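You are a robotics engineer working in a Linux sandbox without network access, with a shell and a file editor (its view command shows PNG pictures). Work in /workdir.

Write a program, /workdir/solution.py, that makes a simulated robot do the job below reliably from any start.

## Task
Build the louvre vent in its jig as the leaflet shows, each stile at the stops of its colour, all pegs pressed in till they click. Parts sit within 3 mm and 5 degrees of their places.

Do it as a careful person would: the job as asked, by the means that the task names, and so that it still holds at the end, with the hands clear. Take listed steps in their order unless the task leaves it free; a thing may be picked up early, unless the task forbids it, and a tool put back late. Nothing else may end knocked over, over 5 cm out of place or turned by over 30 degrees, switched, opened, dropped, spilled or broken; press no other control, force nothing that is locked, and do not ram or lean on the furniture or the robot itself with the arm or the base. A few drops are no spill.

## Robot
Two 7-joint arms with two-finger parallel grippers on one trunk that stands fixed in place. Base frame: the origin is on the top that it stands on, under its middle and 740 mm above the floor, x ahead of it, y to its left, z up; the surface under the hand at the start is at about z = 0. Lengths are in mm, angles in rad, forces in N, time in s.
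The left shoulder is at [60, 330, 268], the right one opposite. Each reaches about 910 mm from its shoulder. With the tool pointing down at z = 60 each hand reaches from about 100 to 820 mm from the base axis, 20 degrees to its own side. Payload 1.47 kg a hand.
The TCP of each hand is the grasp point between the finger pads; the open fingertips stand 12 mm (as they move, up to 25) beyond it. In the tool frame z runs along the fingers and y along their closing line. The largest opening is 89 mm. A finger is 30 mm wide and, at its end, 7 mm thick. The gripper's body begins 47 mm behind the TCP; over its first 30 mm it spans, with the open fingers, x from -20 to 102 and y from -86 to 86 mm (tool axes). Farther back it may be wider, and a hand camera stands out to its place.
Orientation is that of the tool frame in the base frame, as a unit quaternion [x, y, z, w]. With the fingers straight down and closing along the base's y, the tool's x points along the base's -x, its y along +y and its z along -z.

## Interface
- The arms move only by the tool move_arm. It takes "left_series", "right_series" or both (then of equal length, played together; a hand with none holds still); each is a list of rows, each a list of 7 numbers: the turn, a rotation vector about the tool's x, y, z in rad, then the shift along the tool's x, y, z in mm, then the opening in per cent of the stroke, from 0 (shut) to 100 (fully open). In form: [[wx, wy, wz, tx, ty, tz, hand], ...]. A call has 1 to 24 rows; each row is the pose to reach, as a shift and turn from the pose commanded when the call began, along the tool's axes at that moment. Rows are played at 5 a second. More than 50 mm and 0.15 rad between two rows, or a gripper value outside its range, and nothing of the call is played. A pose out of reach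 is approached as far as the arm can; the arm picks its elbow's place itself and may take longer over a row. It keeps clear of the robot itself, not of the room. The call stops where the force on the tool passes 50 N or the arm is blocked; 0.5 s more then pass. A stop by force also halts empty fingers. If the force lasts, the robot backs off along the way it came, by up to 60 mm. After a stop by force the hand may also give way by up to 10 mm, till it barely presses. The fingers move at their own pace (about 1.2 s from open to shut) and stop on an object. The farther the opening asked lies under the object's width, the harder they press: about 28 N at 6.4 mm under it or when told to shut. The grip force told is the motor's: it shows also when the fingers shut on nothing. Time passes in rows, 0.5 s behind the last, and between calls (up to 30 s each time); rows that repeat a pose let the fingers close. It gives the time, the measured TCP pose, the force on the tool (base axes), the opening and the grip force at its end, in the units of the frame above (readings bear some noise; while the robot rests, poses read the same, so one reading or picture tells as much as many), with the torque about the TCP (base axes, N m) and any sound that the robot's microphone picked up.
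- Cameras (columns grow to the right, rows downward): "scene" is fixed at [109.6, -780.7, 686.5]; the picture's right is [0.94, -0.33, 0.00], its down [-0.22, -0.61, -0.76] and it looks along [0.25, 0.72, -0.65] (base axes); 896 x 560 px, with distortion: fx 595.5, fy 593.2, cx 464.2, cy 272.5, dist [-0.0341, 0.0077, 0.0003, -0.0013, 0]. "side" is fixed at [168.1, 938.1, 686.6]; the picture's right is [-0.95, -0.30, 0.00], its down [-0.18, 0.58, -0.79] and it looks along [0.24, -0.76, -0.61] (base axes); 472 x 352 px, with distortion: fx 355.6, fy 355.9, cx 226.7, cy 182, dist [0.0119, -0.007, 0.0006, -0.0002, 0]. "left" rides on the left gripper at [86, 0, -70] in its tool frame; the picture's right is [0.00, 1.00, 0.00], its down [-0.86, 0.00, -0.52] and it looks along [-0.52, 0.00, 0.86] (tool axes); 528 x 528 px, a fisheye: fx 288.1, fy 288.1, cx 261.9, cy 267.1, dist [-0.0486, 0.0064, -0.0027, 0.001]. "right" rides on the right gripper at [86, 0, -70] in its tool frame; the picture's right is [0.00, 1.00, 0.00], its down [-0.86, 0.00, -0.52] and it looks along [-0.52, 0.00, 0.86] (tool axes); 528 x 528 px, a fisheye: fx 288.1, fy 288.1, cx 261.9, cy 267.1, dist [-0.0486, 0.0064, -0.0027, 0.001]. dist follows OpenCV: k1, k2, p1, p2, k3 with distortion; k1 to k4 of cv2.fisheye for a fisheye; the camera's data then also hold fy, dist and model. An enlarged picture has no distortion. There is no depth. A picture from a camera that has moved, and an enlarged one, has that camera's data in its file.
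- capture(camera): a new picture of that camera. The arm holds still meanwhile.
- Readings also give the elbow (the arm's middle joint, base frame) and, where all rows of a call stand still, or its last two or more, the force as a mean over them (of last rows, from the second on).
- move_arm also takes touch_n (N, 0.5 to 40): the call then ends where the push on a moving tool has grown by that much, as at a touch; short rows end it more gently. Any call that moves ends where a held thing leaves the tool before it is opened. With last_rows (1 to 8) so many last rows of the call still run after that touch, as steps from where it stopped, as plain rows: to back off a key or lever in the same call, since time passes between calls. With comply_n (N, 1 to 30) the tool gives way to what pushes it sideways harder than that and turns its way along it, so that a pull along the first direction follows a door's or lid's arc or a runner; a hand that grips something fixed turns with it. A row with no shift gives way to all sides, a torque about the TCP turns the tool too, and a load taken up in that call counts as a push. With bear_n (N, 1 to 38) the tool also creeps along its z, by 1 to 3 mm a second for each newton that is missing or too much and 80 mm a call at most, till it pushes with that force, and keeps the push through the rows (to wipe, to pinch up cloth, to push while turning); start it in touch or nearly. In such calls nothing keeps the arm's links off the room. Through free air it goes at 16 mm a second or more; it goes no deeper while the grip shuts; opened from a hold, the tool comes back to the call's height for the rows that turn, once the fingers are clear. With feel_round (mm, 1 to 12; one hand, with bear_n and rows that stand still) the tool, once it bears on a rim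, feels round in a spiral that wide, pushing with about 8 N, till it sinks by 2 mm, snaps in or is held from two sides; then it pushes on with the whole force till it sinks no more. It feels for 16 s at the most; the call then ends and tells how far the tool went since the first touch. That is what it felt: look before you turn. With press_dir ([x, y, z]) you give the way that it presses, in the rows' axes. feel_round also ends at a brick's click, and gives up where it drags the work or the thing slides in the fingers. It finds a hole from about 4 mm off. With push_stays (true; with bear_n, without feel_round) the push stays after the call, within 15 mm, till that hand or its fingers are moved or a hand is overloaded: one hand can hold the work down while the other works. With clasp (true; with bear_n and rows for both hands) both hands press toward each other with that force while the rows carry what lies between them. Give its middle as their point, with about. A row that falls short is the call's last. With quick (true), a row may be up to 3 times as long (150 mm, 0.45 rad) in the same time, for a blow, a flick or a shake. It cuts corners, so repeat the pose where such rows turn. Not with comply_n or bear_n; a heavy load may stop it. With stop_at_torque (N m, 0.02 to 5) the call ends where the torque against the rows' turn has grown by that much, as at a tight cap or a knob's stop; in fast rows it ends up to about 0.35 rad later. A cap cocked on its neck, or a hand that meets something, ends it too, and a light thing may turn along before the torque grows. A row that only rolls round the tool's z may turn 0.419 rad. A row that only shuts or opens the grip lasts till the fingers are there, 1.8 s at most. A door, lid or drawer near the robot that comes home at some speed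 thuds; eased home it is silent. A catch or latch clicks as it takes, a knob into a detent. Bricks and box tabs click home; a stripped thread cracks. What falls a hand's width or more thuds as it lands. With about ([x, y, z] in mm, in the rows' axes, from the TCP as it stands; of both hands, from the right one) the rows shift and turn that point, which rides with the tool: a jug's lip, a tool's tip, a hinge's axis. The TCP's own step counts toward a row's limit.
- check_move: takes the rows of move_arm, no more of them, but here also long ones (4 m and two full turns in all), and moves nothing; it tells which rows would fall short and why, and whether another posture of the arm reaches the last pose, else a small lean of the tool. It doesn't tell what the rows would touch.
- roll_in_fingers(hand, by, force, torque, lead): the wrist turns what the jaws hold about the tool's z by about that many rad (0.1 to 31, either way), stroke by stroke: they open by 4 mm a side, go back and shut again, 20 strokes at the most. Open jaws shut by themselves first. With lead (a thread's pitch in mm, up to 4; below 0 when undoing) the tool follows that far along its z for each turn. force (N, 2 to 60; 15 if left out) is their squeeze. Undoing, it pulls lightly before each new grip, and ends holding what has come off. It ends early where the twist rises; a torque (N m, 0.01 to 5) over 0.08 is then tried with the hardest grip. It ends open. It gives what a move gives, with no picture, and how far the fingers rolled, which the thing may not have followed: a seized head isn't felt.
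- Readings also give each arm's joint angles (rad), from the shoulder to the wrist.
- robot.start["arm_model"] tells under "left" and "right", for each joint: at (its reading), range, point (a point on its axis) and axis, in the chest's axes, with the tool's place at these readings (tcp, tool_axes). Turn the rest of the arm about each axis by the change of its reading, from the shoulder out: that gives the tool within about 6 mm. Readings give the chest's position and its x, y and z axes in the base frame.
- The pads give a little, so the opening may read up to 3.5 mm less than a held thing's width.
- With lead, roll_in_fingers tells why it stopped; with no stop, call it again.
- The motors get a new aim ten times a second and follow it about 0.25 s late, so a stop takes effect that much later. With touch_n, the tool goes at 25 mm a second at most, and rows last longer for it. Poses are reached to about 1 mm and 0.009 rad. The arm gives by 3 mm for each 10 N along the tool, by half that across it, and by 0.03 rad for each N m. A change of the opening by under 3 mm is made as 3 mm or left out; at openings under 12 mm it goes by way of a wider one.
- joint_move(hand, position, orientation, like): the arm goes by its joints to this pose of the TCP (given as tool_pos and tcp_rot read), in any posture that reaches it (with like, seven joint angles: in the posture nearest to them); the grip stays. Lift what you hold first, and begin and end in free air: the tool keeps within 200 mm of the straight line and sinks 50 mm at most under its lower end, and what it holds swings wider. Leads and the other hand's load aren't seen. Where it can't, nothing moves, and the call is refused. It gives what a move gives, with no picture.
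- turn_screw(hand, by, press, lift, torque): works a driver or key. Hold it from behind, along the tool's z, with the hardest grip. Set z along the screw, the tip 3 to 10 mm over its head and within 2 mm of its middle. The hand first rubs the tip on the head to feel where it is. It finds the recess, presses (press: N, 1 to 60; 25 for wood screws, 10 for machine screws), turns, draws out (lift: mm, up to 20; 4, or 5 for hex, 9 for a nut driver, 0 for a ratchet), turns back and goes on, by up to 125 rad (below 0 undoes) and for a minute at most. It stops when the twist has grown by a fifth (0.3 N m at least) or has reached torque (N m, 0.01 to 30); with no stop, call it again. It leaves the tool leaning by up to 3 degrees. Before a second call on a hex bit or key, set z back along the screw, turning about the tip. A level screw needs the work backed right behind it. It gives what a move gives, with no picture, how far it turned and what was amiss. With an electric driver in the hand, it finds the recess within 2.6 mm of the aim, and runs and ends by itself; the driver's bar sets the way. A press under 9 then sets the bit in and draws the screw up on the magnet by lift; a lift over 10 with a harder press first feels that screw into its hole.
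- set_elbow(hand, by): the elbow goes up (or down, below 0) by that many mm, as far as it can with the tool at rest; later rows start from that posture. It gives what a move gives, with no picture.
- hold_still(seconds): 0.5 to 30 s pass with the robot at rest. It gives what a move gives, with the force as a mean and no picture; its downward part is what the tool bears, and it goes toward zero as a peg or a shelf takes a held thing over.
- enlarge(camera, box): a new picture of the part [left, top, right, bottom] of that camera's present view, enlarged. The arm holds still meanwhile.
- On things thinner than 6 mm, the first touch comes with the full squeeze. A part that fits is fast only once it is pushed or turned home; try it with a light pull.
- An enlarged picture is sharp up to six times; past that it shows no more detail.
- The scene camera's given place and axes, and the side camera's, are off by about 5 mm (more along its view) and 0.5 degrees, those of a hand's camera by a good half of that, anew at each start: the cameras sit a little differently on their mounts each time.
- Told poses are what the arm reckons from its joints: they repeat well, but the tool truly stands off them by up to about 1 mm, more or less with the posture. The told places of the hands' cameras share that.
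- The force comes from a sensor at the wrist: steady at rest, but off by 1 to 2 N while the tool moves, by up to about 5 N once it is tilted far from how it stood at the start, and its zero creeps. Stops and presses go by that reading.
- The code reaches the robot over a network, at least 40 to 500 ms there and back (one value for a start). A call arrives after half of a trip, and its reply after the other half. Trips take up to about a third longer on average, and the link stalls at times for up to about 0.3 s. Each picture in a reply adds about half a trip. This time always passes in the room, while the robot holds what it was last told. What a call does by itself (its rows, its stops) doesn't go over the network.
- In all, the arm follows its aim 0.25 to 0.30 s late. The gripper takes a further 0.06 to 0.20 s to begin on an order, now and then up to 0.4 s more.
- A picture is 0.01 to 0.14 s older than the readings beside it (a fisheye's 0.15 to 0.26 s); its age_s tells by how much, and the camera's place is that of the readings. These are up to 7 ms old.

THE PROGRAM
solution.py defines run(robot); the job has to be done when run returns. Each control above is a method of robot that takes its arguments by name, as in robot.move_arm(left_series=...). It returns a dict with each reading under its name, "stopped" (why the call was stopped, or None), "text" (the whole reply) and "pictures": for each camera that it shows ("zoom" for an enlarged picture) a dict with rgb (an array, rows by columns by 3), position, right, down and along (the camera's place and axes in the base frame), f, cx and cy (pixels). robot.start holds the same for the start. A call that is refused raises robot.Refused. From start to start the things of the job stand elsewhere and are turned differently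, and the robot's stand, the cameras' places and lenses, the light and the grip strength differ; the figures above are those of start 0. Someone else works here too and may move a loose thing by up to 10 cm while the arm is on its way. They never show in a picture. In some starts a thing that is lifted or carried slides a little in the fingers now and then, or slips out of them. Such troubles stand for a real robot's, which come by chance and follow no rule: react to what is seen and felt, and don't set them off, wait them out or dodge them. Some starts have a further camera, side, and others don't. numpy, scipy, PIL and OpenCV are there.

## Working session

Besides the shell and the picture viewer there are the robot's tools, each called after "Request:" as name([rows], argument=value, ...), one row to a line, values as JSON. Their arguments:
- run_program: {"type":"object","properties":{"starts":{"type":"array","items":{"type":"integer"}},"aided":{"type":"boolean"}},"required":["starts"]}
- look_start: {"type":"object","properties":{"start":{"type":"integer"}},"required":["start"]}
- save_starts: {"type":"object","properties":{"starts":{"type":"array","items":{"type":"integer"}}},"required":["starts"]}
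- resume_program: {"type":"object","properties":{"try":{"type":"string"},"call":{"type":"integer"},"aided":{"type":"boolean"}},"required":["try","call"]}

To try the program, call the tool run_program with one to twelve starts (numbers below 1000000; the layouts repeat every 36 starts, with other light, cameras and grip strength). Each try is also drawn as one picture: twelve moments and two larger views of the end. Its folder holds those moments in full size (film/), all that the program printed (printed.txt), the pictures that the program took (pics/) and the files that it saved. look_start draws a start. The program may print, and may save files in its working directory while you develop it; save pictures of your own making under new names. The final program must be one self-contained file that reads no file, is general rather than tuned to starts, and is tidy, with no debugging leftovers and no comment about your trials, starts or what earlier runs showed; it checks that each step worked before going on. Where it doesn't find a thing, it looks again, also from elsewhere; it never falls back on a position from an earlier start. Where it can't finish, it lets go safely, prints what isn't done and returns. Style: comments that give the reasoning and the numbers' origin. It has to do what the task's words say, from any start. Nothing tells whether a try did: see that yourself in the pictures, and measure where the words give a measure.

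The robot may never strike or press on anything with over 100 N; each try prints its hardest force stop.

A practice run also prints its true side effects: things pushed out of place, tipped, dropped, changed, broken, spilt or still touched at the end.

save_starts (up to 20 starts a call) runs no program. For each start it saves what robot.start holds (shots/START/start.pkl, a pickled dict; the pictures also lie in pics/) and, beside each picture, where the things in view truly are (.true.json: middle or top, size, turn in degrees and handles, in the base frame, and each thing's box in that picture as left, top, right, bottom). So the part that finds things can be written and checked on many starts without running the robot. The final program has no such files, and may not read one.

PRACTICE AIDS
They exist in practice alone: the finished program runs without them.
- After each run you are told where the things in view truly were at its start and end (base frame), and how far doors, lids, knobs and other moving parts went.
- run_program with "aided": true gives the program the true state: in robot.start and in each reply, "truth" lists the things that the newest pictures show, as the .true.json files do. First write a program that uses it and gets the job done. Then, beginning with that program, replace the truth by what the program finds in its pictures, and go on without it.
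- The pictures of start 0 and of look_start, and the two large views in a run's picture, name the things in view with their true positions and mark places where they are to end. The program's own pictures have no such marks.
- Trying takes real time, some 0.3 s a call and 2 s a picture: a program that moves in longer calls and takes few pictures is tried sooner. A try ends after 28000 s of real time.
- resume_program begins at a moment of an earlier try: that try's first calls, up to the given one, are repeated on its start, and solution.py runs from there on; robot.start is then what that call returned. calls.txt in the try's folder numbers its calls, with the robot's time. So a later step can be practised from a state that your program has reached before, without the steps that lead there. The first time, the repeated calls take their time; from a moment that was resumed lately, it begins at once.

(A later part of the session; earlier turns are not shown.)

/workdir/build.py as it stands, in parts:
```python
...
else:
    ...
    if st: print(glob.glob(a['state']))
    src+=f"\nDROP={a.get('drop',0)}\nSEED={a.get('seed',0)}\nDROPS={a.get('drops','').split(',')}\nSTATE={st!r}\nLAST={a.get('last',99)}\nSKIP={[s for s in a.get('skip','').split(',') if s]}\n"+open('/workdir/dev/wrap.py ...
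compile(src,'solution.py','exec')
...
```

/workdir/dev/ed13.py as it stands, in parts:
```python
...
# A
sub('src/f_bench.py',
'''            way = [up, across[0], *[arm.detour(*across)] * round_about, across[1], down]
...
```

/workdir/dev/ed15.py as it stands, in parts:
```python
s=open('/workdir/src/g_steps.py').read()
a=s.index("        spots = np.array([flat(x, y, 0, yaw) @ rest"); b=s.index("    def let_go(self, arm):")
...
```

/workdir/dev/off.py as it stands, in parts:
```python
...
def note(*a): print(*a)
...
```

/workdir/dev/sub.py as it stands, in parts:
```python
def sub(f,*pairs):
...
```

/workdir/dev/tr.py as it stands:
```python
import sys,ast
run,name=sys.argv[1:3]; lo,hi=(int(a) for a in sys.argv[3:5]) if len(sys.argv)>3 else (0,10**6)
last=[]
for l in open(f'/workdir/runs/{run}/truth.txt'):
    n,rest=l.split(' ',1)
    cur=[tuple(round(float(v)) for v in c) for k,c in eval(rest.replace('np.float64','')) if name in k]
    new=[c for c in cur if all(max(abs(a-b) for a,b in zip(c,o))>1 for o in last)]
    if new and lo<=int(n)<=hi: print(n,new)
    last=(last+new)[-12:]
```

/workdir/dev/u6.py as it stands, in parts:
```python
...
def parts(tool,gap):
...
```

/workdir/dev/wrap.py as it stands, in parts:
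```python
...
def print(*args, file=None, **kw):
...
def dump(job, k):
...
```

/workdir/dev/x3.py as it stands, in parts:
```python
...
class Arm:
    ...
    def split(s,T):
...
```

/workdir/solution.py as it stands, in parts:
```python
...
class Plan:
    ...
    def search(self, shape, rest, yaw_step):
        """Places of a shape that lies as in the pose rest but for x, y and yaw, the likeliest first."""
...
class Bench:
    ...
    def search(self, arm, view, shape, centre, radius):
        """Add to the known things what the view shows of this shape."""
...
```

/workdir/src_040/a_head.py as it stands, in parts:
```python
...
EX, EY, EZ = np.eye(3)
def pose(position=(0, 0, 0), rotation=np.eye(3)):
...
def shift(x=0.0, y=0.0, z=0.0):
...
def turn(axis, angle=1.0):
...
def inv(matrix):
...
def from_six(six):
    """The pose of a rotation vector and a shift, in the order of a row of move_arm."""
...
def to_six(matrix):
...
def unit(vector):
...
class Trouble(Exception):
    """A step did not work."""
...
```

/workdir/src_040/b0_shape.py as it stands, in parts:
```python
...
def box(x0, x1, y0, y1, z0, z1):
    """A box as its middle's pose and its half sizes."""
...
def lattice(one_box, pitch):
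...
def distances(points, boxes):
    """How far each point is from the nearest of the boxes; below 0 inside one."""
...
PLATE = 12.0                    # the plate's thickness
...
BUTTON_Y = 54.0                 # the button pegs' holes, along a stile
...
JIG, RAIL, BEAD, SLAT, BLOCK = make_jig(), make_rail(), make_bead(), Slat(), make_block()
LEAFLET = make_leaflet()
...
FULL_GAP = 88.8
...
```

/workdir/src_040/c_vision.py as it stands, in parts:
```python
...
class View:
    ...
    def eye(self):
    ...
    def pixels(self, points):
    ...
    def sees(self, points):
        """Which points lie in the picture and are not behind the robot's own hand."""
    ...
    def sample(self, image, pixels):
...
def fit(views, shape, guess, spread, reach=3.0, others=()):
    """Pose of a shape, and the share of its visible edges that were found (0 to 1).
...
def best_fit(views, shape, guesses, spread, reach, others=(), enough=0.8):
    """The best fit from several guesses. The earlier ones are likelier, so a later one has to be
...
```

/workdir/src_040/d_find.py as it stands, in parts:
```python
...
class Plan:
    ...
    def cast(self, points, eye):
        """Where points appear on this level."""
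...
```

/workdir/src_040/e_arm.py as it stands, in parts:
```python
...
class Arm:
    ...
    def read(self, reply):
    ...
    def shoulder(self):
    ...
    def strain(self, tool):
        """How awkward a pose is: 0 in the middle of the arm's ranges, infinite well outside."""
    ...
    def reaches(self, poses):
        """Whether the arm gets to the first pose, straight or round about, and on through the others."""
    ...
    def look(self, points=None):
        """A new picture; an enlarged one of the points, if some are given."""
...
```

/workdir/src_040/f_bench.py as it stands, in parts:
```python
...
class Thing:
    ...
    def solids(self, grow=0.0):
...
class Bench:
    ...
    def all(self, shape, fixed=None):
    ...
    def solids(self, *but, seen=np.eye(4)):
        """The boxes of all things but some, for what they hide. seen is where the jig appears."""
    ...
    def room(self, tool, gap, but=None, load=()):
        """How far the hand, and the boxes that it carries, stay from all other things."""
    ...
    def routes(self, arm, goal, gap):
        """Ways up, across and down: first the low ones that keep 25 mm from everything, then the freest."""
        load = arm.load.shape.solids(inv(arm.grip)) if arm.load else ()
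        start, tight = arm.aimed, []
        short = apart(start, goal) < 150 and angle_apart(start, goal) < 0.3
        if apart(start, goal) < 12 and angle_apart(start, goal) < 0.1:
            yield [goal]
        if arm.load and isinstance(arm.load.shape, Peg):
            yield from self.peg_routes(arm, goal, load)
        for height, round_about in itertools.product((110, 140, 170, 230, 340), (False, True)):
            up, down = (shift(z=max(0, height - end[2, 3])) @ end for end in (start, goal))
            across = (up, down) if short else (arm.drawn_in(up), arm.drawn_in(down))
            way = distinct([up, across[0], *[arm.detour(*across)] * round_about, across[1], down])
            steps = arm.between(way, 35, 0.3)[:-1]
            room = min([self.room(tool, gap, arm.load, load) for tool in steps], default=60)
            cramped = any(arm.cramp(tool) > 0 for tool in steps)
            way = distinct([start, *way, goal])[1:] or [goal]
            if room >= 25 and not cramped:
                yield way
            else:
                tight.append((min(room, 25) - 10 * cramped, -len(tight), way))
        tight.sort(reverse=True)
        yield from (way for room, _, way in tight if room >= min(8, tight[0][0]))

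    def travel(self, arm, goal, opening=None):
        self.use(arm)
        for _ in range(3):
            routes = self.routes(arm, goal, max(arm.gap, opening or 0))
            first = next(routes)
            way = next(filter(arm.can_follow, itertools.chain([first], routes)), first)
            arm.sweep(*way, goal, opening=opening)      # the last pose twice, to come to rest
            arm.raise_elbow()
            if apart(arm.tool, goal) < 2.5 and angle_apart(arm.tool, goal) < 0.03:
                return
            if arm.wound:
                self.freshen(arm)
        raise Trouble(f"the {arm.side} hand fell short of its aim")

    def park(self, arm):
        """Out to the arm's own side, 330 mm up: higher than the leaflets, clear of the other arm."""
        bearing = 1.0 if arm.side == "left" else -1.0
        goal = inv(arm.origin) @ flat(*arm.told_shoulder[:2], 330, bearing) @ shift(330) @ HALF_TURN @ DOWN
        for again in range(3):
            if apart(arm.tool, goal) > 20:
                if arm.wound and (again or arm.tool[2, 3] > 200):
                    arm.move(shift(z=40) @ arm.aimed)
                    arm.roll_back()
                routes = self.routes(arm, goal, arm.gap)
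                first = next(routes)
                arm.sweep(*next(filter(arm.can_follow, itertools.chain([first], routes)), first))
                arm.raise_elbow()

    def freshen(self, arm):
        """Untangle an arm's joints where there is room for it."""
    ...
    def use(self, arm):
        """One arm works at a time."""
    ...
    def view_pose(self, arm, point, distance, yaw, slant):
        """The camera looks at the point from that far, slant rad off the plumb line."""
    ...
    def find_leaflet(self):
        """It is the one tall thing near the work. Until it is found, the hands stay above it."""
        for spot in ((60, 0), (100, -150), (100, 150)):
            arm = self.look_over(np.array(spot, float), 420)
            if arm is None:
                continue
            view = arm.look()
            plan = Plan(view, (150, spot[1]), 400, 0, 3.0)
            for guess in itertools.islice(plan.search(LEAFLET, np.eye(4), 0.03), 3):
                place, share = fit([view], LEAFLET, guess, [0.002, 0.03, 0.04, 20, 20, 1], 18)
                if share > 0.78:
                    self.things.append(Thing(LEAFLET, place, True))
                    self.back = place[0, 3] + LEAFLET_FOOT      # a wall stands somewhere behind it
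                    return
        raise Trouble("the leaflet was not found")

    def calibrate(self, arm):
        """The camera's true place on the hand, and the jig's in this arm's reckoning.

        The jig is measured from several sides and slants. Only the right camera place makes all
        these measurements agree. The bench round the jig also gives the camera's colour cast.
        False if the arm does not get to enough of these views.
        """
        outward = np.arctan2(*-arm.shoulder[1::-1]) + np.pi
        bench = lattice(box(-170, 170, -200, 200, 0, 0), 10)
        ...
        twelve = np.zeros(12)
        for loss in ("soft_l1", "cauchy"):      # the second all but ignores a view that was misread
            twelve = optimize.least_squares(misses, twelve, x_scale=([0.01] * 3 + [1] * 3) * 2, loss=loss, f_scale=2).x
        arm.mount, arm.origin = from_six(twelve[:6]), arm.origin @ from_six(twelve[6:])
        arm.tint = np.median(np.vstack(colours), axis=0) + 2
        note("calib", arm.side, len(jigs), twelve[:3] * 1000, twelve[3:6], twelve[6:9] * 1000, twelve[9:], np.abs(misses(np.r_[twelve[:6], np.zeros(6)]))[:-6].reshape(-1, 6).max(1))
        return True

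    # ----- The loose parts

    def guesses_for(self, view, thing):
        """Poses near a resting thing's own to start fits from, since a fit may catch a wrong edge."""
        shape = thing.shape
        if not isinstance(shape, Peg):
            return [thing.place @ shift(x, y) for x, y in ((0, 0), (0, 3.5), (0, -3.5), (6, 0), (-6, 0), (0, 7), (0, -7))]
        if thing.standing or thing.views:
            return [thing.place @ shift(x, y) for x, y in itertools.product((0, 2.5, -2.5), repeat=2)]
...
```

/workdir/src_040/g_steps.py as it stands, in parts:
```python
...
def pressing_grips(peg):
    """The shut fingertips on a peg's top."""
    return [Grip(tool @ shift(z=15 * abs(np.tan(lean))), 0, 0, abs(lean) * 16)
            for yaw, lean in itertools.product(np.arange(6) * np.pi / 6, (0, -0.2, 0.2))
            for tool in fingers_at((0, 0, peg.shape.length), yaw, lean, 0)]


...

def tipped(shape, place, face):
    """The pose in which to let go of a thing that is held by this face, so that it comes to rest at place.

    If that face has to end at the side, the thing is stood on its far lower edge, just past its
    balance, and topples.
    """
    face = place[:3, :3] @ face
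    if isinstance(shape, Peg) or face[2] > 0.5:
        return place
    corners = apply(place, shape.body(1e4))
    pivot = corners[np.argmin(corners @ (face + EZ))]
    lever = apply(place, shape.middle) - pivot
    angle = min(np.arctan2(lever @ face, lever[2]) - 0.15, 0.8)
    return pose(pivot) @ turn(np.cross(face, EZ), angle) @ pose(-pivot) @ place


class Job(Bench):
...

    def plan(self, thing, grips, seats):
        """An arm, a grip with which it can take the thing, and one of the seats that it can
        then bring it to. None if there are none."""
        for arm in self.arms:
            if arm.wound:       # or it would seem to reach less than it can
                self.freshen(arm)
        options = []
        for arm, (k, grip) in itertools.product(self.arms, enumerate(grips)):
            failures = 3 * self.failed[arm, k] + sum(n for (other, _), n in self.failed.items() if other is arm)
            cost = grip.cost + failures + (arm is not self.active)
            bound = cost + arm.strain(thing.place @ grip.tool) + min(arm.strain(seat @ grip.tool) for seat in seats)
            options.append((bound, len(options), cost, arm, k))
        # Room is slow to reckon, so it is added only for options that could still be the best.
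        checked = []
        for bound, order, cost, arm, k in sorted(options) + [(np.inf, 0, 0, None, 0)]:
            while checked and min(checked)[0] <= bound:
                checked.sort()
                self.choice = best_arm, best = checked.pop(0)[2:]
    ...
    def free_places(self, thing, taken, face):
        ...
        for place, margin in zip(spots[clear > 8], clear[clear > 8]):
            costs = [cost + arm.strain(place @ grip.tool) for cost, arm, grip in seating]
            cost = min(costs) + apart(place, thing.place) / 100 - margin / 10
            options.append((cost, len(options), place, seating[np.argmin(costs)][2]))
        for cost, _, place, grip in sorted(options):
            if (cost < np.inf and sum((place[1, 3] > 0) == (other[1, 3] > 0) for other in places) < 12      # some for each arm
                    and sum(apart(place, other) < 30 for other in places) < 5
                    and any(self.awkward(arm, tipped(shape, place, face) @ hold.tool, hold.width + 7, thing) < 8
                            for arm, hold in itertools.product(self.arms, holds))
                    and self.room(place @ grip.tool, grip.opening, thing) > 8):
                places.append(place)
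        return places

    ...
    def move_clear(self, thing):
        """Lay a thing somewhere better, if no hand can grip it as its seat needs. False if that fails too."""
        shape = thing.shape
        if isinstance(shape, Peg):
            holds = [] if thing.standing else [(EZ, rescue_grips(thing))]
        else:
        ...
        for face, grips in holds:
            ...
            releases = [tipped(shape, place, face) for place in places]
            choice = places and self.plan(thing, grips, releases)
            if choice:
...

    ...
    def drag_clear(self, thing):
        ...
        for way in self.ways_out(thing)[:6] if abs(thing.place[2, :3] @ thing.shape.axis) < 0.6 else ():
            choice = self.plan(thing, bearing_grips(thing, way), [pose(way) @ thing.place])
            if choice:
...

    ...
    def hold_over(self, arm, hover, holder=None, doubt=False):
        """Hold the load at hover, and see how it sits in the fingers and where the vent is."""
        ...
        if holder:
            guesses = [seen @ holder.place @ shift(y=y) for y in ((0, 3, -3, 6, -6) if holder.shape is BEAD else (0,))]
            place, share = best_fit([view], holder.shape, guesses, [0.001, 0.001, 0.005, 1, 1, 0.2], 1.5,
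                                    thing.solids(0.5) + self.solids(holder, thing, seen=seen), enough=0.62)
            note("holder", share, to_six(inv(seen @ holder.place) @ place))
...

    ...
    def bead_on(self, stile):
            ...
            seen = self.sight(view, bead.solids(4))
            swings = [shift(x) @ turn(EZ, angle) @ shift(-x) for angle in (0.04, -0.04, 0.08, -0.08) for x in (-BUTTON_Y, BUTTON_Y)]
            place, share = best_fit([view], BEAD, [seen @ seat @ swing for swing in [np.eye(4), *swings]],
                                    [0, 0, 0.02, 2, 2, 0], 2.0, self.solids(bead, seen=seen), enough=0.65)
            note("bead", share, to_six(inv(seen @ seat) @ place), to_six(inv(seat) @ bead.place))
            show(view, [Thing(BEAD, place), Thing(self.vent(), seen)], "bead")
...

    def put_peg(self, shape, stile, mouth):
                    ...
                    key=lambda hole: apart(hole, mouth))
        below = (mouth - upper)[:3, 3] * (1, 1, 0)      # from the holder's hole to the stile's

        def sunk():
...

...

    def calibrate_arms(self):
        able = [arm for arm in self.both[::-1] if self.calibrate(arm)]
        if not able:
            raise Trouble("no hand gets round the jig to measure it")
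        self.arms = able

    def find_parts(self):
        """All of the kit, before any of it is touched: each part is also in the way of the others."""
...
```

```bash
cd /workdir && cat > /tmp/ed.py <<'E'
import sys; sys.path.insert(0,'/workdir/dev')
from sub import sub
s=open('src/f_bench.py').read()
a=s.index('    def calibrate(self, arm):'); b=s.index('    # ----- The loose parts')
new='''    def sight_jig(self, arm):
        """Measure the jig from several sides and slants: pairs of the camera's told pose and the jig's
        pose before the camera. The bench round the jig also gives this camera's colour cast."""
        outward = np.arctan2(*-arm.shoulder[1::-1]) + np.pi
        bench = lattice(box(-170, 170, -200, 200, 0, 0), 10)
        bench = bench[distances(bench, JIG.boxes) > 15]
        sightings, colours = [], []
        for twist, slant in ((1.7, 0.15), (1.7, 0.85), (0, 0.55), (0, 0.1), (-1.7, 0.15), (-1.7, 0.85)):
            tools = [self.view_pose(arm, PLATE * EZ + np.r_[out * unit(-arm.shoulder[:2]), 0], 270, outward + twist, slant)
                     for out in (0, 50, -50, 100)]
            tool = min(tools, key=arm.strain)
            if arm.strain(tool) == np.inf or self.room(tool, FULL_GAP) < 25:
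                continue
            self.use(arm)
            if arm.wound:
                self.freshen(arm)
            if not arm.reaches([tool]):
                continue
            self.travel(arm, tool, FULL_GAP)
            view, others = arm.look(), self.solids(*self.all(JIG))
            place, _ = fit([view], JIG, np.eye(4), [0.02] * 3 + [8] * 3, 10, others)
            place, share = fit([view], JIG, place, [0.02] * 3 + [8] * 3, 2, others)
            if share > 0.45:
                sightings.append((view.told, inv(view.frame) @ place))
                colours.append(view.sample(view.rgb, view.pixels(bench))[view.sees(bench)])
                arm.tint = np.median(np.vstack(colours), axis=0) + 2
        return sightings

    def calibrate(self, arm, sightings, doubt):
        """The camera's true place on the hand, and the jig's in this arm's reckoning: only the right
        camera place makes all sightings agree. doubt is how far the jig may be off, in mm."""
        spread = np.repeat([0.006, 4, doubt / 1000, doubt], 3)

        def misses(twelve):
            mount, origin = from_six(twelve[:6]), arm.origin @ from_six(twelve[6:])
            errors = [to_six(inv(origin) @ camera @ mount @ jig) / ([0.002] * 3 + [0.4] * 3) for camera, jig in sightings]
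            return np.concatenate([*errors, twelve / spread])

        twelve = np.zeros(12)
        for loss in ("soft_l1", "cauchy"):      # the second all but ignores a view that was misread
            twelve = optimize.least_squares(misses, twelve, x_scale=([0.01] * 3 + [1] * 3) * 2, loss=loss, f_scale=2).x
        arm.mount, arm.origin = from_six(twelve[:6]), arm.origin @ from_six(twelve[6:])
        note("calib", arm.side, len(sightings), twelve[:3] * 1000, twelve[3:6], twelve[6:9] * 1000, twelve[9:], np.abs(misses(np.r_[twelve[:6], np.zeros(6)]))[:-12].reshape(-1, 6).max(1, initial=0))

    def calibrate_arms(self):
        """An arm that hardly gets to the jig takes the other's reckoning of it, and only relays stray parts."""
        sightings = {arm: self.sight_jig(arm) for arm in self.both[::-1]}
        able = [arm for arm in sightings if len(sightings[arm]) >= 4]
        if not able:
            raise Trouble("no hand gets round the jig to measure it")
        self.arms = able
        for arm in able:
            self.calibrate(arm, sightings[arm], 100)
        for arm in set(self.both) - set(able):
            arm.origin = able[0].origin
            self.calibrate(arm, sightings[arm], 1)

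'''
open('src/f_bench.py','w').write(s[:a]+new+s[b:])
sub('src/g_steps.py','''    def calibrate_arms(self):
        able = [arm for arm in self.both[::-1] if self.calibrate(arm)]
        if not able:
            raise Trouble("no hand gets round the jig to measure it")
        self.arms = able

''','',
'''    def plan(self, thing, grips, seats):
        """An arm, a grip with which it can take the thing, and one of the seats that it can
        then bring it to. None if there are none."""
        for arm in self.arms:
''','''    def plan(self, thing, grips, seats, relay=False):
        """An arm, a grip with which it can take the thing, and one of the seats that it can
        then bring it to. None if there are none."""
        arms = self.both if relay else self.arms
        for arm in arms:
''','''in itertools.product(self.arms, enumerate(grips)):''','''in itertools.product(arms, enumerate(grips)):''',
'''cost = grip.cost + failures + (arm is not self.active)''','''cost = grip.cost + failures + (arm is not self.active) + 2 * (arm not in self.arms)''',
'''for arm, hold in itertools.product(self.arms, holds))''','''for arm, hold in itertools.product(self.both, holds))''',
'''choice = places and self.plan(thing, grips, releases)''','''choice = places and self.plan(thing, grips, releases, relay=True)''',
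'''[pose(way) @ thing.place])''','''[pose(way) @ thing.place], relay=True)''',
'''(0, -0.2, 0.2))''','''(0, -0.2, 0.2, -0.28, 0.28))''',
'''def tipped(shape, place, face):''','''def swung(place, step):
    """A bead's pose, and the same swung about either of its holes."""
    return [place] + [place @ shift(x) @ turn(EZ, k * step) @ shift(-x) for k in (1, -1, 2, -2) for x in (-BUTTON_Y, BUTTON_Y)]


def tipped(shape, place, face):''',
'''            guesses = [seen @ holder.place @ shift(y=y) for y in ((0, 3, -3, 6, -6) if holder.shape is BEAD else (0,))]
            place, share = best_fit([view], holder.shape, guesses, [0.001, 0.001, 0.005, 1, 1, 0.2], 1.5,
''','''            guesses = swung(seen @ holder.place, 0.028) if holder.shape is BEAD else [seen @ holder.place]
            place, share = best_fit([view], holder.shape, guesses, [0.001, 0.001, 0.01, 1, 1, 0.2], 1.5,
''','''            swings = [shift(x) @ turn(EZ, angle) @ shift(-x) for angle in (0.04, -0.04, 0.08, -0.08) for x in (-BUTTON_Y, BUTTON_Y)]
            place, share = best_fit([view], BEAD, [seen @ seat @ swing for swing in [np.eye(4), *swings]],
                                    [0, 0, 0.02, 2, 2, 0], 2.0, self.solids(bead, seen=seen), enough=0.65)
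''','''            place, share = best_fit([view], BEAD, swung(seen @ seat, 0.04), [0, 0, 0.02, 2, 2, 0], 2.0,
                                    self.solids(bead, seen=seen), enough=0.65)
''','''        below = (mouth - upper)[:3, 3] * (1, 1, 0)      # from the holder's hole to the stile's
''','',
'''        for _ in range(3):
            hole = self.hold_over(arm, upper @ shift(z=8), holder) @ upper
''','''        for again in range(3):
            hole = self.hold_over(arm, upper @ shift(z=8), holder) @ upper
            if not again:       # a search may drag the holder along, but the stile's hole stays
                lower = (hole + mouth - upper)[:3, 3]
            below = (lower - hole[:3, 3]) * (1, 1, 0)
''')
sub('src/f_bench.py','''itertools.product((110, 140, 170, 230, 340), (False, True)):''','''itertools.product((110, 140, 170, 230, 340, 0), (False, True)):''',
'''        """Ways up, across and down: first the low ones that keep 25 mm from everything, then the freest."""''',
'''        """Ways up, across and down: first the low ones that keep 25 mm from everything, then the freest.
        The way that does not rise at all is for a hand that has to stay under the other arm's shoulder."""''',
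'''                place, share = fit([view], LEAFLET, guess, [0.002, 0.03, 0.04, 20, 20, 1], 18)
''','''                # Its long lower edge makes the search vague about where along it the leaflet stands.
                guesses = [guess @ shift(y=y) for y in (0, 30, -30, 60, -60)]
                place, share = best_fit([view], LEAFLET, guesses, [0.002, 0.03, 0.04, 20, 20, 1], 18, enough=0.88)
''')
E
python3 /tmp/ed.py && python3 build.py && cat dev/t8.py | head -50; cat dev/fake.py | head -40
```

```text
from fake import *
import glob
def lostjob(path):
    st=pickle.load(open(path,'rb'))
    import fake
    fake.state=lambda run,k: st
    job=fakejob(None)
    return job,st
if __name__=='__main__':
    job,st=lostjob(sys.argv[1])
    for t in job.things: print(t.shape.name, f6(t.place), t.fixed)
    for n,p,h in st['lost']: print('lost',n,f6(p))
from off import *
def fakejob(run,k='*'):
    st=state(run,k)
    class R:
        start=dict(st['start'], text='', pictures={s: dict(p, rgb=np.zeros((528, 528, 3), np.uint8) + 60) for s, p in zip(('right', 'left'), st['first'])})
    job=Job(R())
    job.back=st.get('back',385); job.arms=[a for a in job.both if a.side in st.get('working',('left','right'))]
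    for arm,d in zip(job.both,st['arms']):
        vars(arm).update(d); arm.reaches=lambda poses:True
        if arm.side==st['active']: job.active=arm
    job.use=lambda arm:None
    for name,d in st['things']:
        t=Thing(SH[name],None); vars(t).update(d); job.things.append(t)
    return job
```

```bash
cd /workdir && python3 - <<'E'
import pickle
st=pickle.load(open('runs/040_start91/state29_1072.pkl','rb'))
st['arms'][1]['origin']=st['arms'][0]['origin']
print(st['arms'][1]['side'],st['arms'][1]['mount'].round(2))
pickle.dump(st,open('/tmp/st91.pkl','wb'))
E
python3 build.py state=/tmp/st91.pkl
```

```text
left [[1. 0. 0. 0.]
 [0. 1. 0. 0.]
 [0. 0. 1. 0.]
 [0. 0. 0. 1.]]
['/tmp/st91.pkl']
```

Request:
resume_program(try="040_start91", call=1072, aided=true)

```text
start 91: the program ran to its end; ended at 1771 s after 136 calls; force stops 0; side effects: none; picture: runs/041_start91/film.png
truly, at the start (base frame, mm): red-marked stile middle [321.0, -526.0, 20.0], turned 2.0 degrees; lapped rail middle [305.0, -671.0, 20.0], turned -90.0 degrees; cover bead middle [445.0, 192.0, 6.0], turned 5.0 degrees; blue-marked stile middle [331.0, -600.0, 20.0], turned -8.0 degrees; lapped rail middle [295.0, -718.0, 20.0], turned 90.0 degrees; cover bead middle [326.0, 90.0, 6.0], turned -15.0 degrees; louvre slat middle [151.0, -12.0, 30.0], turned 98.0 degrees; louvre slat middle [162.0, -39.0, 30.0], turned 98.0 degrees; louvre slat middle [173.0, -67.0, 30.0], turned 98.0 degrees; louvre slat middle [185.0, -95.0, 30.0], turned 98.0 degrees; louvre slat middle [196.0, -123.0, 30.0], turned 98.0 degrees; corner peg middle [440.0, -38.0, 35.0], turned -73.0 degrees; button peg middle [374.0, -73.0, 6.0], turned -127.0 degrees; corner peg middle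 [450.0, -71.0, 35.0], turned -73.0 degrees; button peg middle [485.0, -60.0, 27.0], turned -73.0 degrees; corner peg middle [460.0, -103.0, 35.0], turned -73.0 degrees
truly, at the end (base frame, mm): red-marked stile middle [224.0, -335.0, 32.0], turned -90.0 degrees; lapped rail middle [315.0, -452.0, 32.0], turned 90.0 degrees; cover bead middle [406.0, -336.0, 58.0], turned 90.0 degrees; blue-marked stile middle [406.0, -336.0, 32.0], turned -90.0 degrees; lapped rail middle [314.0, -218.0, 32.0], turned 90.0 degrees; cover bead middle [223.0, -335.0, 58.0], turned -90.0 degrees; louvre slat middle [314.0, -408.0, 33.0], turned 90.0 degrees; louvre slat middle [314.0, -372.0, 33.0], turned 90.0 degrees; louvre slat middle [314.0, -336.0, 33.0], turned 90.0 degrees; louvre slat middle [314.0, -300.0, 33.0], turned 90.0 degrees; louvre slat middle [314.0, -264.0, 33.0], turned 90.0 degrees; corner peg middle [405.0, -219.0, 43.0], turned -91.0 degrees; button peg middle [405.0, -390.0, 57.0], turned -31.0 degrees; corner peg middle [224.0, -218.0, 43.0], turned -122.0 degrees; button peg middle [405.0, -281.0, 57.0], turned 144.0 degrees; corner peg middle [406.0, -453.0, 43.0], turned 107.0 degrees
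[1099] button peg: the button peg was not gripped
[1145] button peg: the button peg slipped out of the fingers
[1208] end 30 button peg 284s cpu 49s
```

```bash
cd /workdir && grep -v "sight\|cand\|\] fallen" runs/041_start91/notes.txt | cut -c1-150 | head -50; grep -c "move_arm left" runs/041_start91/log.txt; python3 dev/tr.py 041_start91 button | head -20;  awk '$1>=1090 && $1<=1100 || $1>=1136 && $1<=1146' runs/041_start91/log.txt | grep -v set_elbow | cut -c1-200 | sed 's/right_series/rs/; s/right hand out of reach, approached as far as the arm can/OOR/'
```

```text
[1072] ===== 29 button peg 0s
[1076] bead 0.84 <[ 0.   0.  -0.1] [ 0.  -0.7 -0. ]> <[ 0.  -0.  -0.1] [-0.2  0.8 -0. ]>
[1076]       true-est bead [-0.7  0.1 -0.3]
[1078] take <[119.2  -0.6 134.3] [-24.1   0.3  13. ]> (np.float64(6.6), np.float64(16.6), 3.2, 2)
[1094] confirm button peg right 0.66 <[ 1.1  0.4 -0.8] [ 1.3  0.8 -0.4]>
[1094]       true-est take [-1.9  0.6  1.4]
[1096] confirm button peg right 0.33 <[-0.6 -0.2  0. ] [ 0.7 -0.2 -0.7]>
[1096]       true-est take [0.1 3.1 3.1]
[1099] !! button peg: the button peg was not gripped
[1116] bead 0.85 <[ 0.   0.  -0.1] [ 0.  -0.7 -0. ]> <[ 0.   0.  -0.1] [ 0.  -0.7 -0. ]>
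[1116]       true-est bead [-0.7 -0.1 -0. ]
[1126] close [-238.09  531.38    6.12] 0.71
[1126]       true-est close [-1.8 -0.1 -0.8]
[1129] take <[ 93.3  34.5 137. ] [-23.3  -5.6  23.5]> (np.float64(16.0), np.float64(27.0), 5.2, 2)
[1132] confirm button peg right 0.62 <[-0.3  0.3 -0. ] [ 0.5  0.1 -0.8]>
[1132]       true-est take [-1.7  0.6 -0. ]
[1134] confirm button peg right 0.64 <[-0.7 -0.1  0. ] [ 1.1 -1.3 -0.3]>
[1134]       true-est take [-1.7  0.7  1.1]
[1145] !! button peg: the button peg slipped out of the fingers
[1151] bead 0.75 <[-0.  -0.   0.2] [-0.8 -0.6  0. ]> <[ 0.   0.  -0.1] [ 0.  -0.7 -0. ]>
[1151]       true-est bead [-0.1 -0.4  0.8]
[1156] close [-225.02  101.98    6.16] 0.75
[1156]       true-est close [-0.2 -1.6  0.2]
[1158] take <[-128.5  -15.8 -105.1] [-19.2  -6.   47.3]> (np.float64(16.0), np.float64(26.0), 3.9, 2)
[1163] confirm button peg right 0.61 <[-0.   0.6  0. ] [ 0.1 -1.  -2.2]>
[1163]       true-est take [-2.2 -0.5  1. ]
[1165] confirm button peg right 0.58 <[-0.5 -0.   0. ] [-0.2  0.  -0.5]>
[1165]       true-est take [-2.3  0.1  0.9]
[1177] take <[  0.1 150.1  -0. ] [-17.6   0.   47.1]> (np.float64(16.0), np.float64(26.0), 0.0, 0)
[1182] confirm button peg right 0.65 <[ 3.1  1.2 -0.8] [0.9 2.2 0.9]>
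[1182]       true-est take [-0.8  0.5  0.6]
[1184] confirm button peg right 0.64 <[-0.1  0.7 -0. ] [-0.3 -0.1  0.4]>
[1184]       true-est take [-0.7  0.1  0.4]
[1191] held 0.79 <[ 1.7 -0.   0. ] [-1.4  1.2  0. ]>
[1191] holder 0.63 <[-0.  -0.  -0.1] [-0.6  0.1  0.1]>
[1191]       true-est held [ 0.3  0.7 -0.5]
[1193] in 17.59 <[ 0.1 -0.2 -0.1] [ -0.6   0.3 -17.7]> [-0.3  0.   3.1] [ 0.31 -0.56  0.  ]
[1197]       true-est freed [-1.5 -0.8 -0.3]
[1197] ===== 30 button peg 251s
[1202] touch <[ 0.2 -0.2 -0.1] [ 0.7  0.6 -6.4]> [0.2 0.1 0. ]
[1203] press <[-0.   0.1  0.2] [0.5 0.3 0. ]> [-1.  -0.9 20.3] 1
[1204] ===== ALL DONE
[1208] !! end 30 button peg 284s cpu 49s
0
1073 [(75, 195, 7), (405, -281, 57)]
1095 [(77, 197, 8)]
1098 [(77, 197, 6)]
1135 [(83, 200, 7)]
1136 [(82, 199, 42)]
1143 [(180, -24, 50)]
1144 [(170, -213, 47)]
1145 [(140, -283, 11)]
1146 [(91, -233, 7)]
1167 [(92, -233, 42)]
1169 [(156, -187, 87)]
1171 [(253, -114, 87)]
1172 [(355, -115, 42)]
1173 [(354, -114, 6), (405, -281, 57)]
1188 [(448, -193, 81)]
1189 [(454, -335, 117)]
1190 [(409, -388, 90)]
1192 [(407, -390, 85)]
1193 [(406, -390, 65)]
1202 [(406, -390, 63)]
1090 move_arm right {'rs': 5} 1.0s 1588.0 [ 305.4 -202.4  160.6] [-0.1 -0.3  0.1] 17.2 [ 0.24 -0.65  0.19  2.81  0.24  0.96 -1.34] None
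1091 move_arm right {'rs': 4} 1.0s 1589.5 [223.5 -69.6 137.2] [-0.3 -0.3  0.2] 17.2 [ 0.5  -0.59  0.49  2.82  0.53  0.79 -1.03] None
1092 move_arm right {'rs': 4} 1.3s 1591.9 [142.3  63.  114.6] [-0.1 -0.4  0.2] 17.2 [ 0.55 -0.23  0.84  2.65  0.54  0.46 -0.68] None
1093 move_arm right {'rs': 4} 0.9s 1593.4 [ 79.3 163.6  96.7] [-0.1 -0.4  0.2] 17.2 [ 0.62  0.23  0.87  2.39 -0.38  0.33  0.18] None
1094 enlarge None {'camera': 'right', 'box': [206, 179, 316, 288]} 0.6s
1095 move_arm right {'rs': 4, 'touch_n': 4} 3.5s 1599.0 [ 77.2 182.8  31.4] [ 0.1 -0.2  0.2] 17.2 [ 0.94  0.44  0.52  2.29 -0.74  0.23  0.48] stopped in row 4 (right hand): the force on the 
1096 enlarge None {'camera': 'right', 'box': [190, 223, 332, 364]} 0.7s
1097 move_arm right {'rs': 1} 1.8s 1601.1 [ 77.  183.5  34. ] [ 0.  -1.5  5.1] 0.0 [ 0.94  0.43  0.52  2.29 -0.74  0.23  0.48] None {'left_mean force': [-0.24, -0.12, 0.14], 'right_mean forc
1098 move_arm right {'rs': 1} 2.0s 1603.7 [ 76.3 184.1  34.2] [-0.2 -0.4  0.1] 16.8 [ 0.94  0.43  0.52  2.29 -0.74  0.23  0.48] None {'left_mean force': [-0.26, -0.1, 0.15], 'right_mean forc
1099 move_arm right {'rs': 2} 0.8s 1604.8 [ 78.2 163.4  93. ] [-0.3 -0.4 -0.3] 16.8 [ 0.67  0.23  0.82  2.39 -0.42  0.33  0.23] None
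1100 check_move right {'rs': 1} 0.2s every row is in reach
1136 move_arm right {'rs': 3} 1.6s 1645.1 [ 84.3 196.6  63.4] [-0.3 -0.2  0.4] 15.6 [ 0.81  0.4   0.74  2.34  0.78  0.05 -1.37] None
1137 check_move right {'rs': 9} 7.2s right hand would fall short: row 1, 2, 3, 4, 5, 6, 7, 8, 9 (row 1: the arm would meet the other arm; short by 15.0 mm and 0.0 rad; another posture of the
1138 check_move right {'rs': 9} 2.6s right hand would fall short: row 1, 2, 3, 4, 5, 6, 7, 8, 9 (row 1: the arm would meet the other arm; short by 44.0 mm and 0.0 rad; another posture of the
1139 check_move right {'rs': 9} 2.4s right hand would fall short: row 1, 2, 3, 4, 5, 6, 9 (row 1: the arm would meet the other arm; short by 74.0 mm and 0.0 rad; another posture of the arm r
1140 check_move right {'rs': 9} 2.9s right hand would fall short: row 1, 2, 3, 4, 5, 9 (row 1: the arm would meet the other arm; short by 134.0 mm and 0.0 rad; another posture of the arm rea
1141 check_move right {'rs': 9} 3.0s right hand would fall short: row 1, 2, 3, 4, 5, 9 (row 1: the arm would meet the other arm; short by 244.0 mm and 0.0 rad; another posture of the arm rea
1142 check_move right {'rs': 7} 0.9s every row is in reach
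1143 move_arm right {'rs': 23} 6.5s 1659.9 [194.4 -30.8  65.1] [-0.2  0.   0.3] 15.6 [ 0.74 -0.03  0.21  2.61  0.55  0.8   1.06] None
1144 move_arm right {'rs': 7} 2.3s 1662.0 [ 179.6 -221.8   65.3] [-0.1  0.1  0.3] 15.6 [ 0.45 -0.45  0.07  2.97  0.25  1.03  1.64] None
1145 move_arm right {'rs': 5} 2.0s 1663.9 [ 170.1 -357.2   66. ] [-0.3 -0.2  0.2] 0.0 [-0.04 -0.59  0.01  3.07 -0.12  1.13  1.91] stopped in row 5 (right hand): the held thing left the tool;
1146 move_arm right {'rs': 4} 1.8s 1665.6 [ 188.1 -353.5  102. ] [-0.3 -0.3  0.1] 0.0 [-0.03 -0.64  0.02  2.96 -0.09  1.28  1.9 ] None
```

```bash
cd /workdir && python3 build.py state=/tmp/st91.pkl && sed -i 's/+ 2 \* (arm not in self.arms)/- 30 * (arm not in self.arms)/' solution.py && grep -c "30 \* (arm not" solution.py
```

```text
['/tmp/st91.pkl']
1
```

Request:
resume_program(try="040_start91", call=1072, aided=true)

```text
start 91: the program ran to its end; ended at 1701 s after 71 calls; force stops 0; side effects: none; picture: runs/042_start91/film.png
truly, at the start (base frame, mm): red-marked stile middle [321.0, -526.0, 20.0], turned 2.0 degrees; lapped rail middle [305.0, -671.0, 20.0], turned -90.0 degrees; cover bead middle [445.0, 192.0, 6.0], turned 5.0 degrees; blue-marked stile middle [331.0, -600.0, 20.0], turned -8.0 degrees; lapped rail middle [295.0, -718.0, 20.0], turned 90.0 degrees; cover bead middle [326.0, 90.0, 6.0], turned -15.0 degrees; louvre slat middle [151.0, -12.0, 30.0], turned 98.0 degrees; louvre slat middle [162.0, -39.0, 30.0], turned 98.0 degrees; louvre slat middle [173.0, -67.0, 30.0], turned 98.0 degrees; louvre slat middle [185.0, -95.0, 30.0], turned 98.0 degrees; louvre slat middle [196.0, -123.0, 30.0], turned 98.0 degrees; corner peg middle [440.0, -38.0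, 35.0], turned -73.0 degrees; button peg middle [374.0, -73.0, 6.0], turned -127.0 degrees; corner peg middle [450.0, -71.0, 35.0], turned -73.0 degrees; button peg middle [485.0, -60.0, 27.0], turned -73.0 degrees; corner peg middle [460.0, -103.0, 35.0], turned -73.0 degrees
truly, at the end (base frame, mm): red-marked stile middle [224.0, -335.0, 32.0], turned -90.0 degrees; lapped rail middle [315.0, -452.0, 32.0], turned 90.0 degrees; cover bead middle [406.0, -335.0, 58.0], turned 90.0 degrees; blue-marked stile middle [406.0, -335.0, 32.0], turned -90.0 degrees; lapped rail middle [314.0, -218.0, 32.0], turned 90.0 degrees; cover bead middle [223.0, -335.0, 58.0], turned -90.0 degrees; louvre slat middle [314.0, -407.0, 33.0], turned 90.0 degrees; louvre slat middle [314.0, -371.0, 33.0], turned 90.0 degrees; louvre slat middle [314.0, -335.0, 33.0], turned 90.0 degrees; louvre slat middle [314.0, -299.0, 33.0], turned 90.0 degrees; louvre slat middle [315.0, -263.0, 33.0], turned 90.0 degrees; corner peg middle [405.0, -218.0, 43.0], turned -91.0 degrees; button peg middle [405.0, -389.0, 57.0], turned 54.0 degrees; corner peg middle [224.0, -218.0, 43.0], turned -122.0 degrees; button peg middle [405.0, -281.0, 57.0], turned 144.0 degrees; corner peg middle [406.0, -452.0, 43.0], turned 107.0 degrees
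[1143] end 30 button peg 177s cpu 18s
```

```bash
cd /workdir && grep -v "sight\|cand\|\] fallen" runs/042_start91/notes.txt | cut -c1-150 | head -40; grep -c "move_arm left" runs/042_start91/log.txt; python3 dev/tr.py 042_start91 button | head -20
```

```text
[1072] ===== 29 button peg 0s
[1076] bead 0.84 <[ 0.   0.  -0.1] [ 0.1 -0.8 -0. ]> <[ 0.  -0.  -0.1] [-0.2  0.8 -0. ]>
[1076]       true-est bead [-0.6  0.2 -0.1]
[1082] take <[ 0.4 83.2 -0.5] [-21.7   0.2  27.9]> (np.float64(16.0), np.float64(26.0), 1.2, 2)
[1092] confirm button peg left 0.62 <[ 1.2  0.2 -0.7] [3.2 4.1 0.2]>
[1092]       true-est take [ 1.4 -0.2  3. ]
[1094] confirm button peg left 0.74 <[-0.1 -1.4  0. ] [2.2 1.2 1.8]>
[1094]       true-est take [ 2.7 -2.2  4.4]
[1113] take <[  0.8 149.1  -0.2] [-17.9   0.2  46.8]> (np.float64(16.0), np.float64(26.0), 0.0, 0)
[1119] confirm button peg right 0.70 <[ 0.   0.1 -0.9] [ 1.6  1.8 -2.3]>
[1119]       true-est take [-1.4 -0.1  1. ]
[1121] confirm button peg right 0.68 <[0.  0.6 0. ] [-0.5  0.2  0.6]>
[1121]       true-est take [-1.9  0.1  0.6]
[1127] held 0.83 <[-1.2 -0.1 -0. ] [-1.8 -0.8 -2.1]>
[1127] holder 0.62 <[-0.  -0.  -0.1] [-1.6  0.2  0.1]>
[1127]       true-est held [-0.   0.7  0.5]
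[1129] in 18.63 <[-0.2  0.  -0.1] [ -0.7  -0.6 -19.2]> [0.4 0.5 3.2] [ 0.55 -0.08  0.  ]
[1133]       true-est freed [-1.5  0.2  0.3]
[1133] ===== 30 button peg 145s
[1138] touch <[0.1 0.1 0.1] [ 0.4 -0.4 -5.9]> [-0.6 -0.1  1.1]
[1139] press <[-0.1 -0.   0.1] [0.3 0.3 0.3]> [-2.4  0.1 22. ] 1
[1140] ===== ALL DONE
[1143] !! end 30 button peg 177s cpu 18s
20
1073 [(75, 195, 7), (405, -281, 57)]
1096 [(74, 195, 41)]
1098 [(156, 143, 45)]
1100 [(235, 68, 45)]
1102 [(235, 67, 9)]
1103 [(235, 68, 6)]
1123 [(235, 69, 42)]
1125 [(329, -185, 113)]
1126 [(408, -388, 88)]
1128 [(406, -389, 86)]
1129 [(406, -389, 64)]
1139 [(406, -389, 57)]
```

```bash
cd /workdir && python3 build.py final && cat > dev/lint.py <<'E'
import ast,re,sys,collections
src=open('/workdir/solution.py').read(); tree=ast.parse(src)
# locals that are stored but never loaded
for f in ast.walk(tree):
    if isinstance(f,(ast.FunctionDef,)):
        st={n.id for n in ast.walk(f) if isinstance(n,ast.Name) and isinstance(n.ctx,ast.Store)}|{a.arg for a in f.args.args}
        ld={n.id for n in ast.walk(f) if isinstance(n,ast.Name) and isinstance(n.ctx,ast.Load)}
        un=st-ld-{'_','self'}
        if un: print('unused in',f.name,f.lineno,un)
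words=collections.Counter(re.findall(r'\w+',src))
for n in ast.walk(tree):
    if isinstance(n,(ast.FunctionDef,ast.ClassDef)) and words[n.name]<2: print('unused def',n.name)
    if isinstance(n,ast.Attribute) and isinstance(n.ctx,ast.Store) and not any(isinstance(m,ast.Attribute) and m.attr==n.attr and isinstance(m.ctx,ast.Load) for m in ast.walk(tree)): print('unused attr',n.attr)
for n in tree.body:
    if isinstance(n,ast.Assign):
        for t in ast.walk(n.targets[0]):
            if isinstance(t,ast.Name) and words[t.id]<2: print('unused const',t.id)
L=src.split('\n'); print(len(L),'lines; longest',max(map(len,L)),'over 125:',sum(len(l)>125 for l in L),'over 120:',sum(len(l)>120 for l in L))
for i,l in enumerate(L):
    if re.search(r'\bnote\(|\bshow\(|truth|\bopen\(',l): print(i+1,l)
    m=re.search(r'(#|""").*\b(start|starts|trial|trials|run|runs|tried|tries|practice)\b',l)
    if m: print(i+1,l.strip()[:170])
E
python3 dev/lint.py
```

```text
unused in sight 2061 {'share'}
unused in ease_in 2306 {'start'}
2434 lines; longest 136 over 125: 12 over 120: 30
324 # The two halves are of one piece: no edge runs between them.
869 """The pose that part of the way (0 to 1) from start to end."""
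917 # Rows count from the last aim, which is not told. It is known as long as moves run
1246 """The pictures from the start, then new ones from high up, near and far from each shoulder."""
1350 """Poses near a resting thing's own to start fits from, since a fit may catch a wrong edge."""
```

```bash
cd /workdir && python3 build.py final && python3 dev/lint.py && wc -l src/*.py solution.py
```

```text
unused in sight 2061 {'share'}
unused in ease_in 2306 {'start'}
2434 lines; longest 136 over 125: 12 over 120: 30
324 # The two halves are of one piece: no edge runs between them.
869 """The pose that part of the way (0 to 1) from start to end."""
917 # Rows count from the last aim, which is not told. It is known as long as moves run
1246 """The pictures from the start, then new ones from high up, near and far from each shoulder."""
1350 """Poses near a resting thing's own to start fits from, since a fit may catch a wrong edge."""
    98 src/a_head.py
   340 src/b0_shape.py
   181 src/c_vision.py
   142 src/d_find.py
   242 src/e_arm.py
   612 src/f_bench.py
   836 src/g_steps.py
    12 src/h_run.py
  2433 solution.py
  4896 total
```

```bash
cd /workdir && cat build.py && cat dev/sub.py && cat src/a_head.py src/h_run.py
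```

```text
import sys,glob,base64,zlib,re
# build.py [last=N] [state=path] | final
a=dict(x.split('=') if '=' in x else (x,1) for x in sys.argv[1:])
src=''.join(open(f).read() for f in sorted(glob.glob('/workdir/src/*.py')))
if 'final' in a:
    src=re.sub(r'^ *(note|show)\(.*\n','',src,flags=re.M)
else:
    st=base64.b64encode(zlib.compress(open(glob.glob(a['state'])[0],'rb').read())).decode() if 'state' in a else ''
    if st: print(glob.glob(a['state']))
    src+=f"\nDROP={a.get('drop',0)}\nSEED={a.get('seed',0)}\nDROPS={a.get('drops','').split(',')}\nSTATE={st!r}\nLAST={a.get('last',99)}\nSKIP={[s for s in a.get('skip','').split(',') if s]}\n"+open('/workdir/dev/wrap.py').read()
compile(src,'solution.py','exec')
open('/workdir/solution.py','w').write(src)
def sub(f,*pairs):
    f=f if f[0]=='/' else '/workdir/'+f
    s=open(f).read()
    for a,b in zip(pairs[::2],pairs[1::2]):
        assert s.count(a)==1,(f,a,s.count(a)); s=s.replace(a,b)
    open(f,'w').write(s)
"""Builds the louvre vent in its jig."""
import contextlib
import functools
import itertools
from collections import Counter, namedtuple

import cv2
import numpy as np
from scipy import ndimage, optimize
from scipy.spatial.transform import Rotation

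# ---------------------------------------------------------------------------------------------
# Poses: 4 x 4 matrices in mm, in the base frame unless said otherwise
# ---------------------------------------------------------------------------------------------

EX, EY, EZ = np.eye(3)


def pose(position=(0, 0, 0), rotation=np.eye(3)):
    matrix = np.eye(4)
    matrix[:3, :3] = rotation
    matrix[:3, 3] = position
    return matrix


def shift(x=0.0, y=0.0, z=0.0):
    return pose((x, y, z))


def turn(axis, angle=1.0):
    return pose(rotation=cv2.Rodrigues(np.asarray(axis, float) * angle)[0])


def flat(x, y, z, yaw):
    return shift(x, y, z) @ turn(EZ, yaw)


def inv(matrix):
    return np.linalg.inv(matrix)


def apply(matrix, points):
    return np.asarray(points, float) @ matrix[:3, :3].T + matrix[:3, 3]


def rotvec(matrix):
    return Rotation.from_matrix(matrix[:3, :3]).as_rotvec()


def from_six(six):
    """The pose of a rotation vector and a shift, in the order of a row of move_arm."""
    return shift(*six[3:]) @ turn(six[:3])


def to_six(matrix):
    return np.r_[rotvec(matrix), matrix[:3, 3]]


def yaw_of(matrix):
    return np.arctan2(matrix[1, 0], matrix[0, 0])


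def wrap(angle):
    return (angle + np.pi) % (2 * np.pi) - np.pi


def unit(vector):
    return vector / np.maximum(np.linalg.norm(vector, axis=-1, keepdims=True), 1e-9)


def apart(a, b):
    return np.linalg.norm(a[:3, 3] - b[:3, 3])


def angle_apart(a, b):
    return np.linalg.norm(rotvec(inv(a) @ b))


def distinct(poses):
    """The poses without those that only repeat the one before."""
    return poses[:1] + [b for a, b in zip(poses, poses[1:]) if not np.allclose(a, b, atol=0.02)]


DOWN = turn(EY, np.pi)          # the tool with its fingers down and its camera toward -x
HALF_TURN = turn(EZ, np.pi)


class Trouble(Exception):
    """A step did not work."""


class Stuck(Exception):
    """There is nothing left to try."""


class Gone(Trouble):
    """A thing was moved, or it fell. That is no fault of the arm or the grip that was chosen."""



def run(robot):
    job = Job(robot)
    try:
        for name, step in job.steps():
            job.attempt(name, step)
        print("The vent is built.")
    except Stuck as trouble:
        print(f"Not done: '{name}' and all steps after it, because {trouble}.")
    finally:
        job.finish()
```

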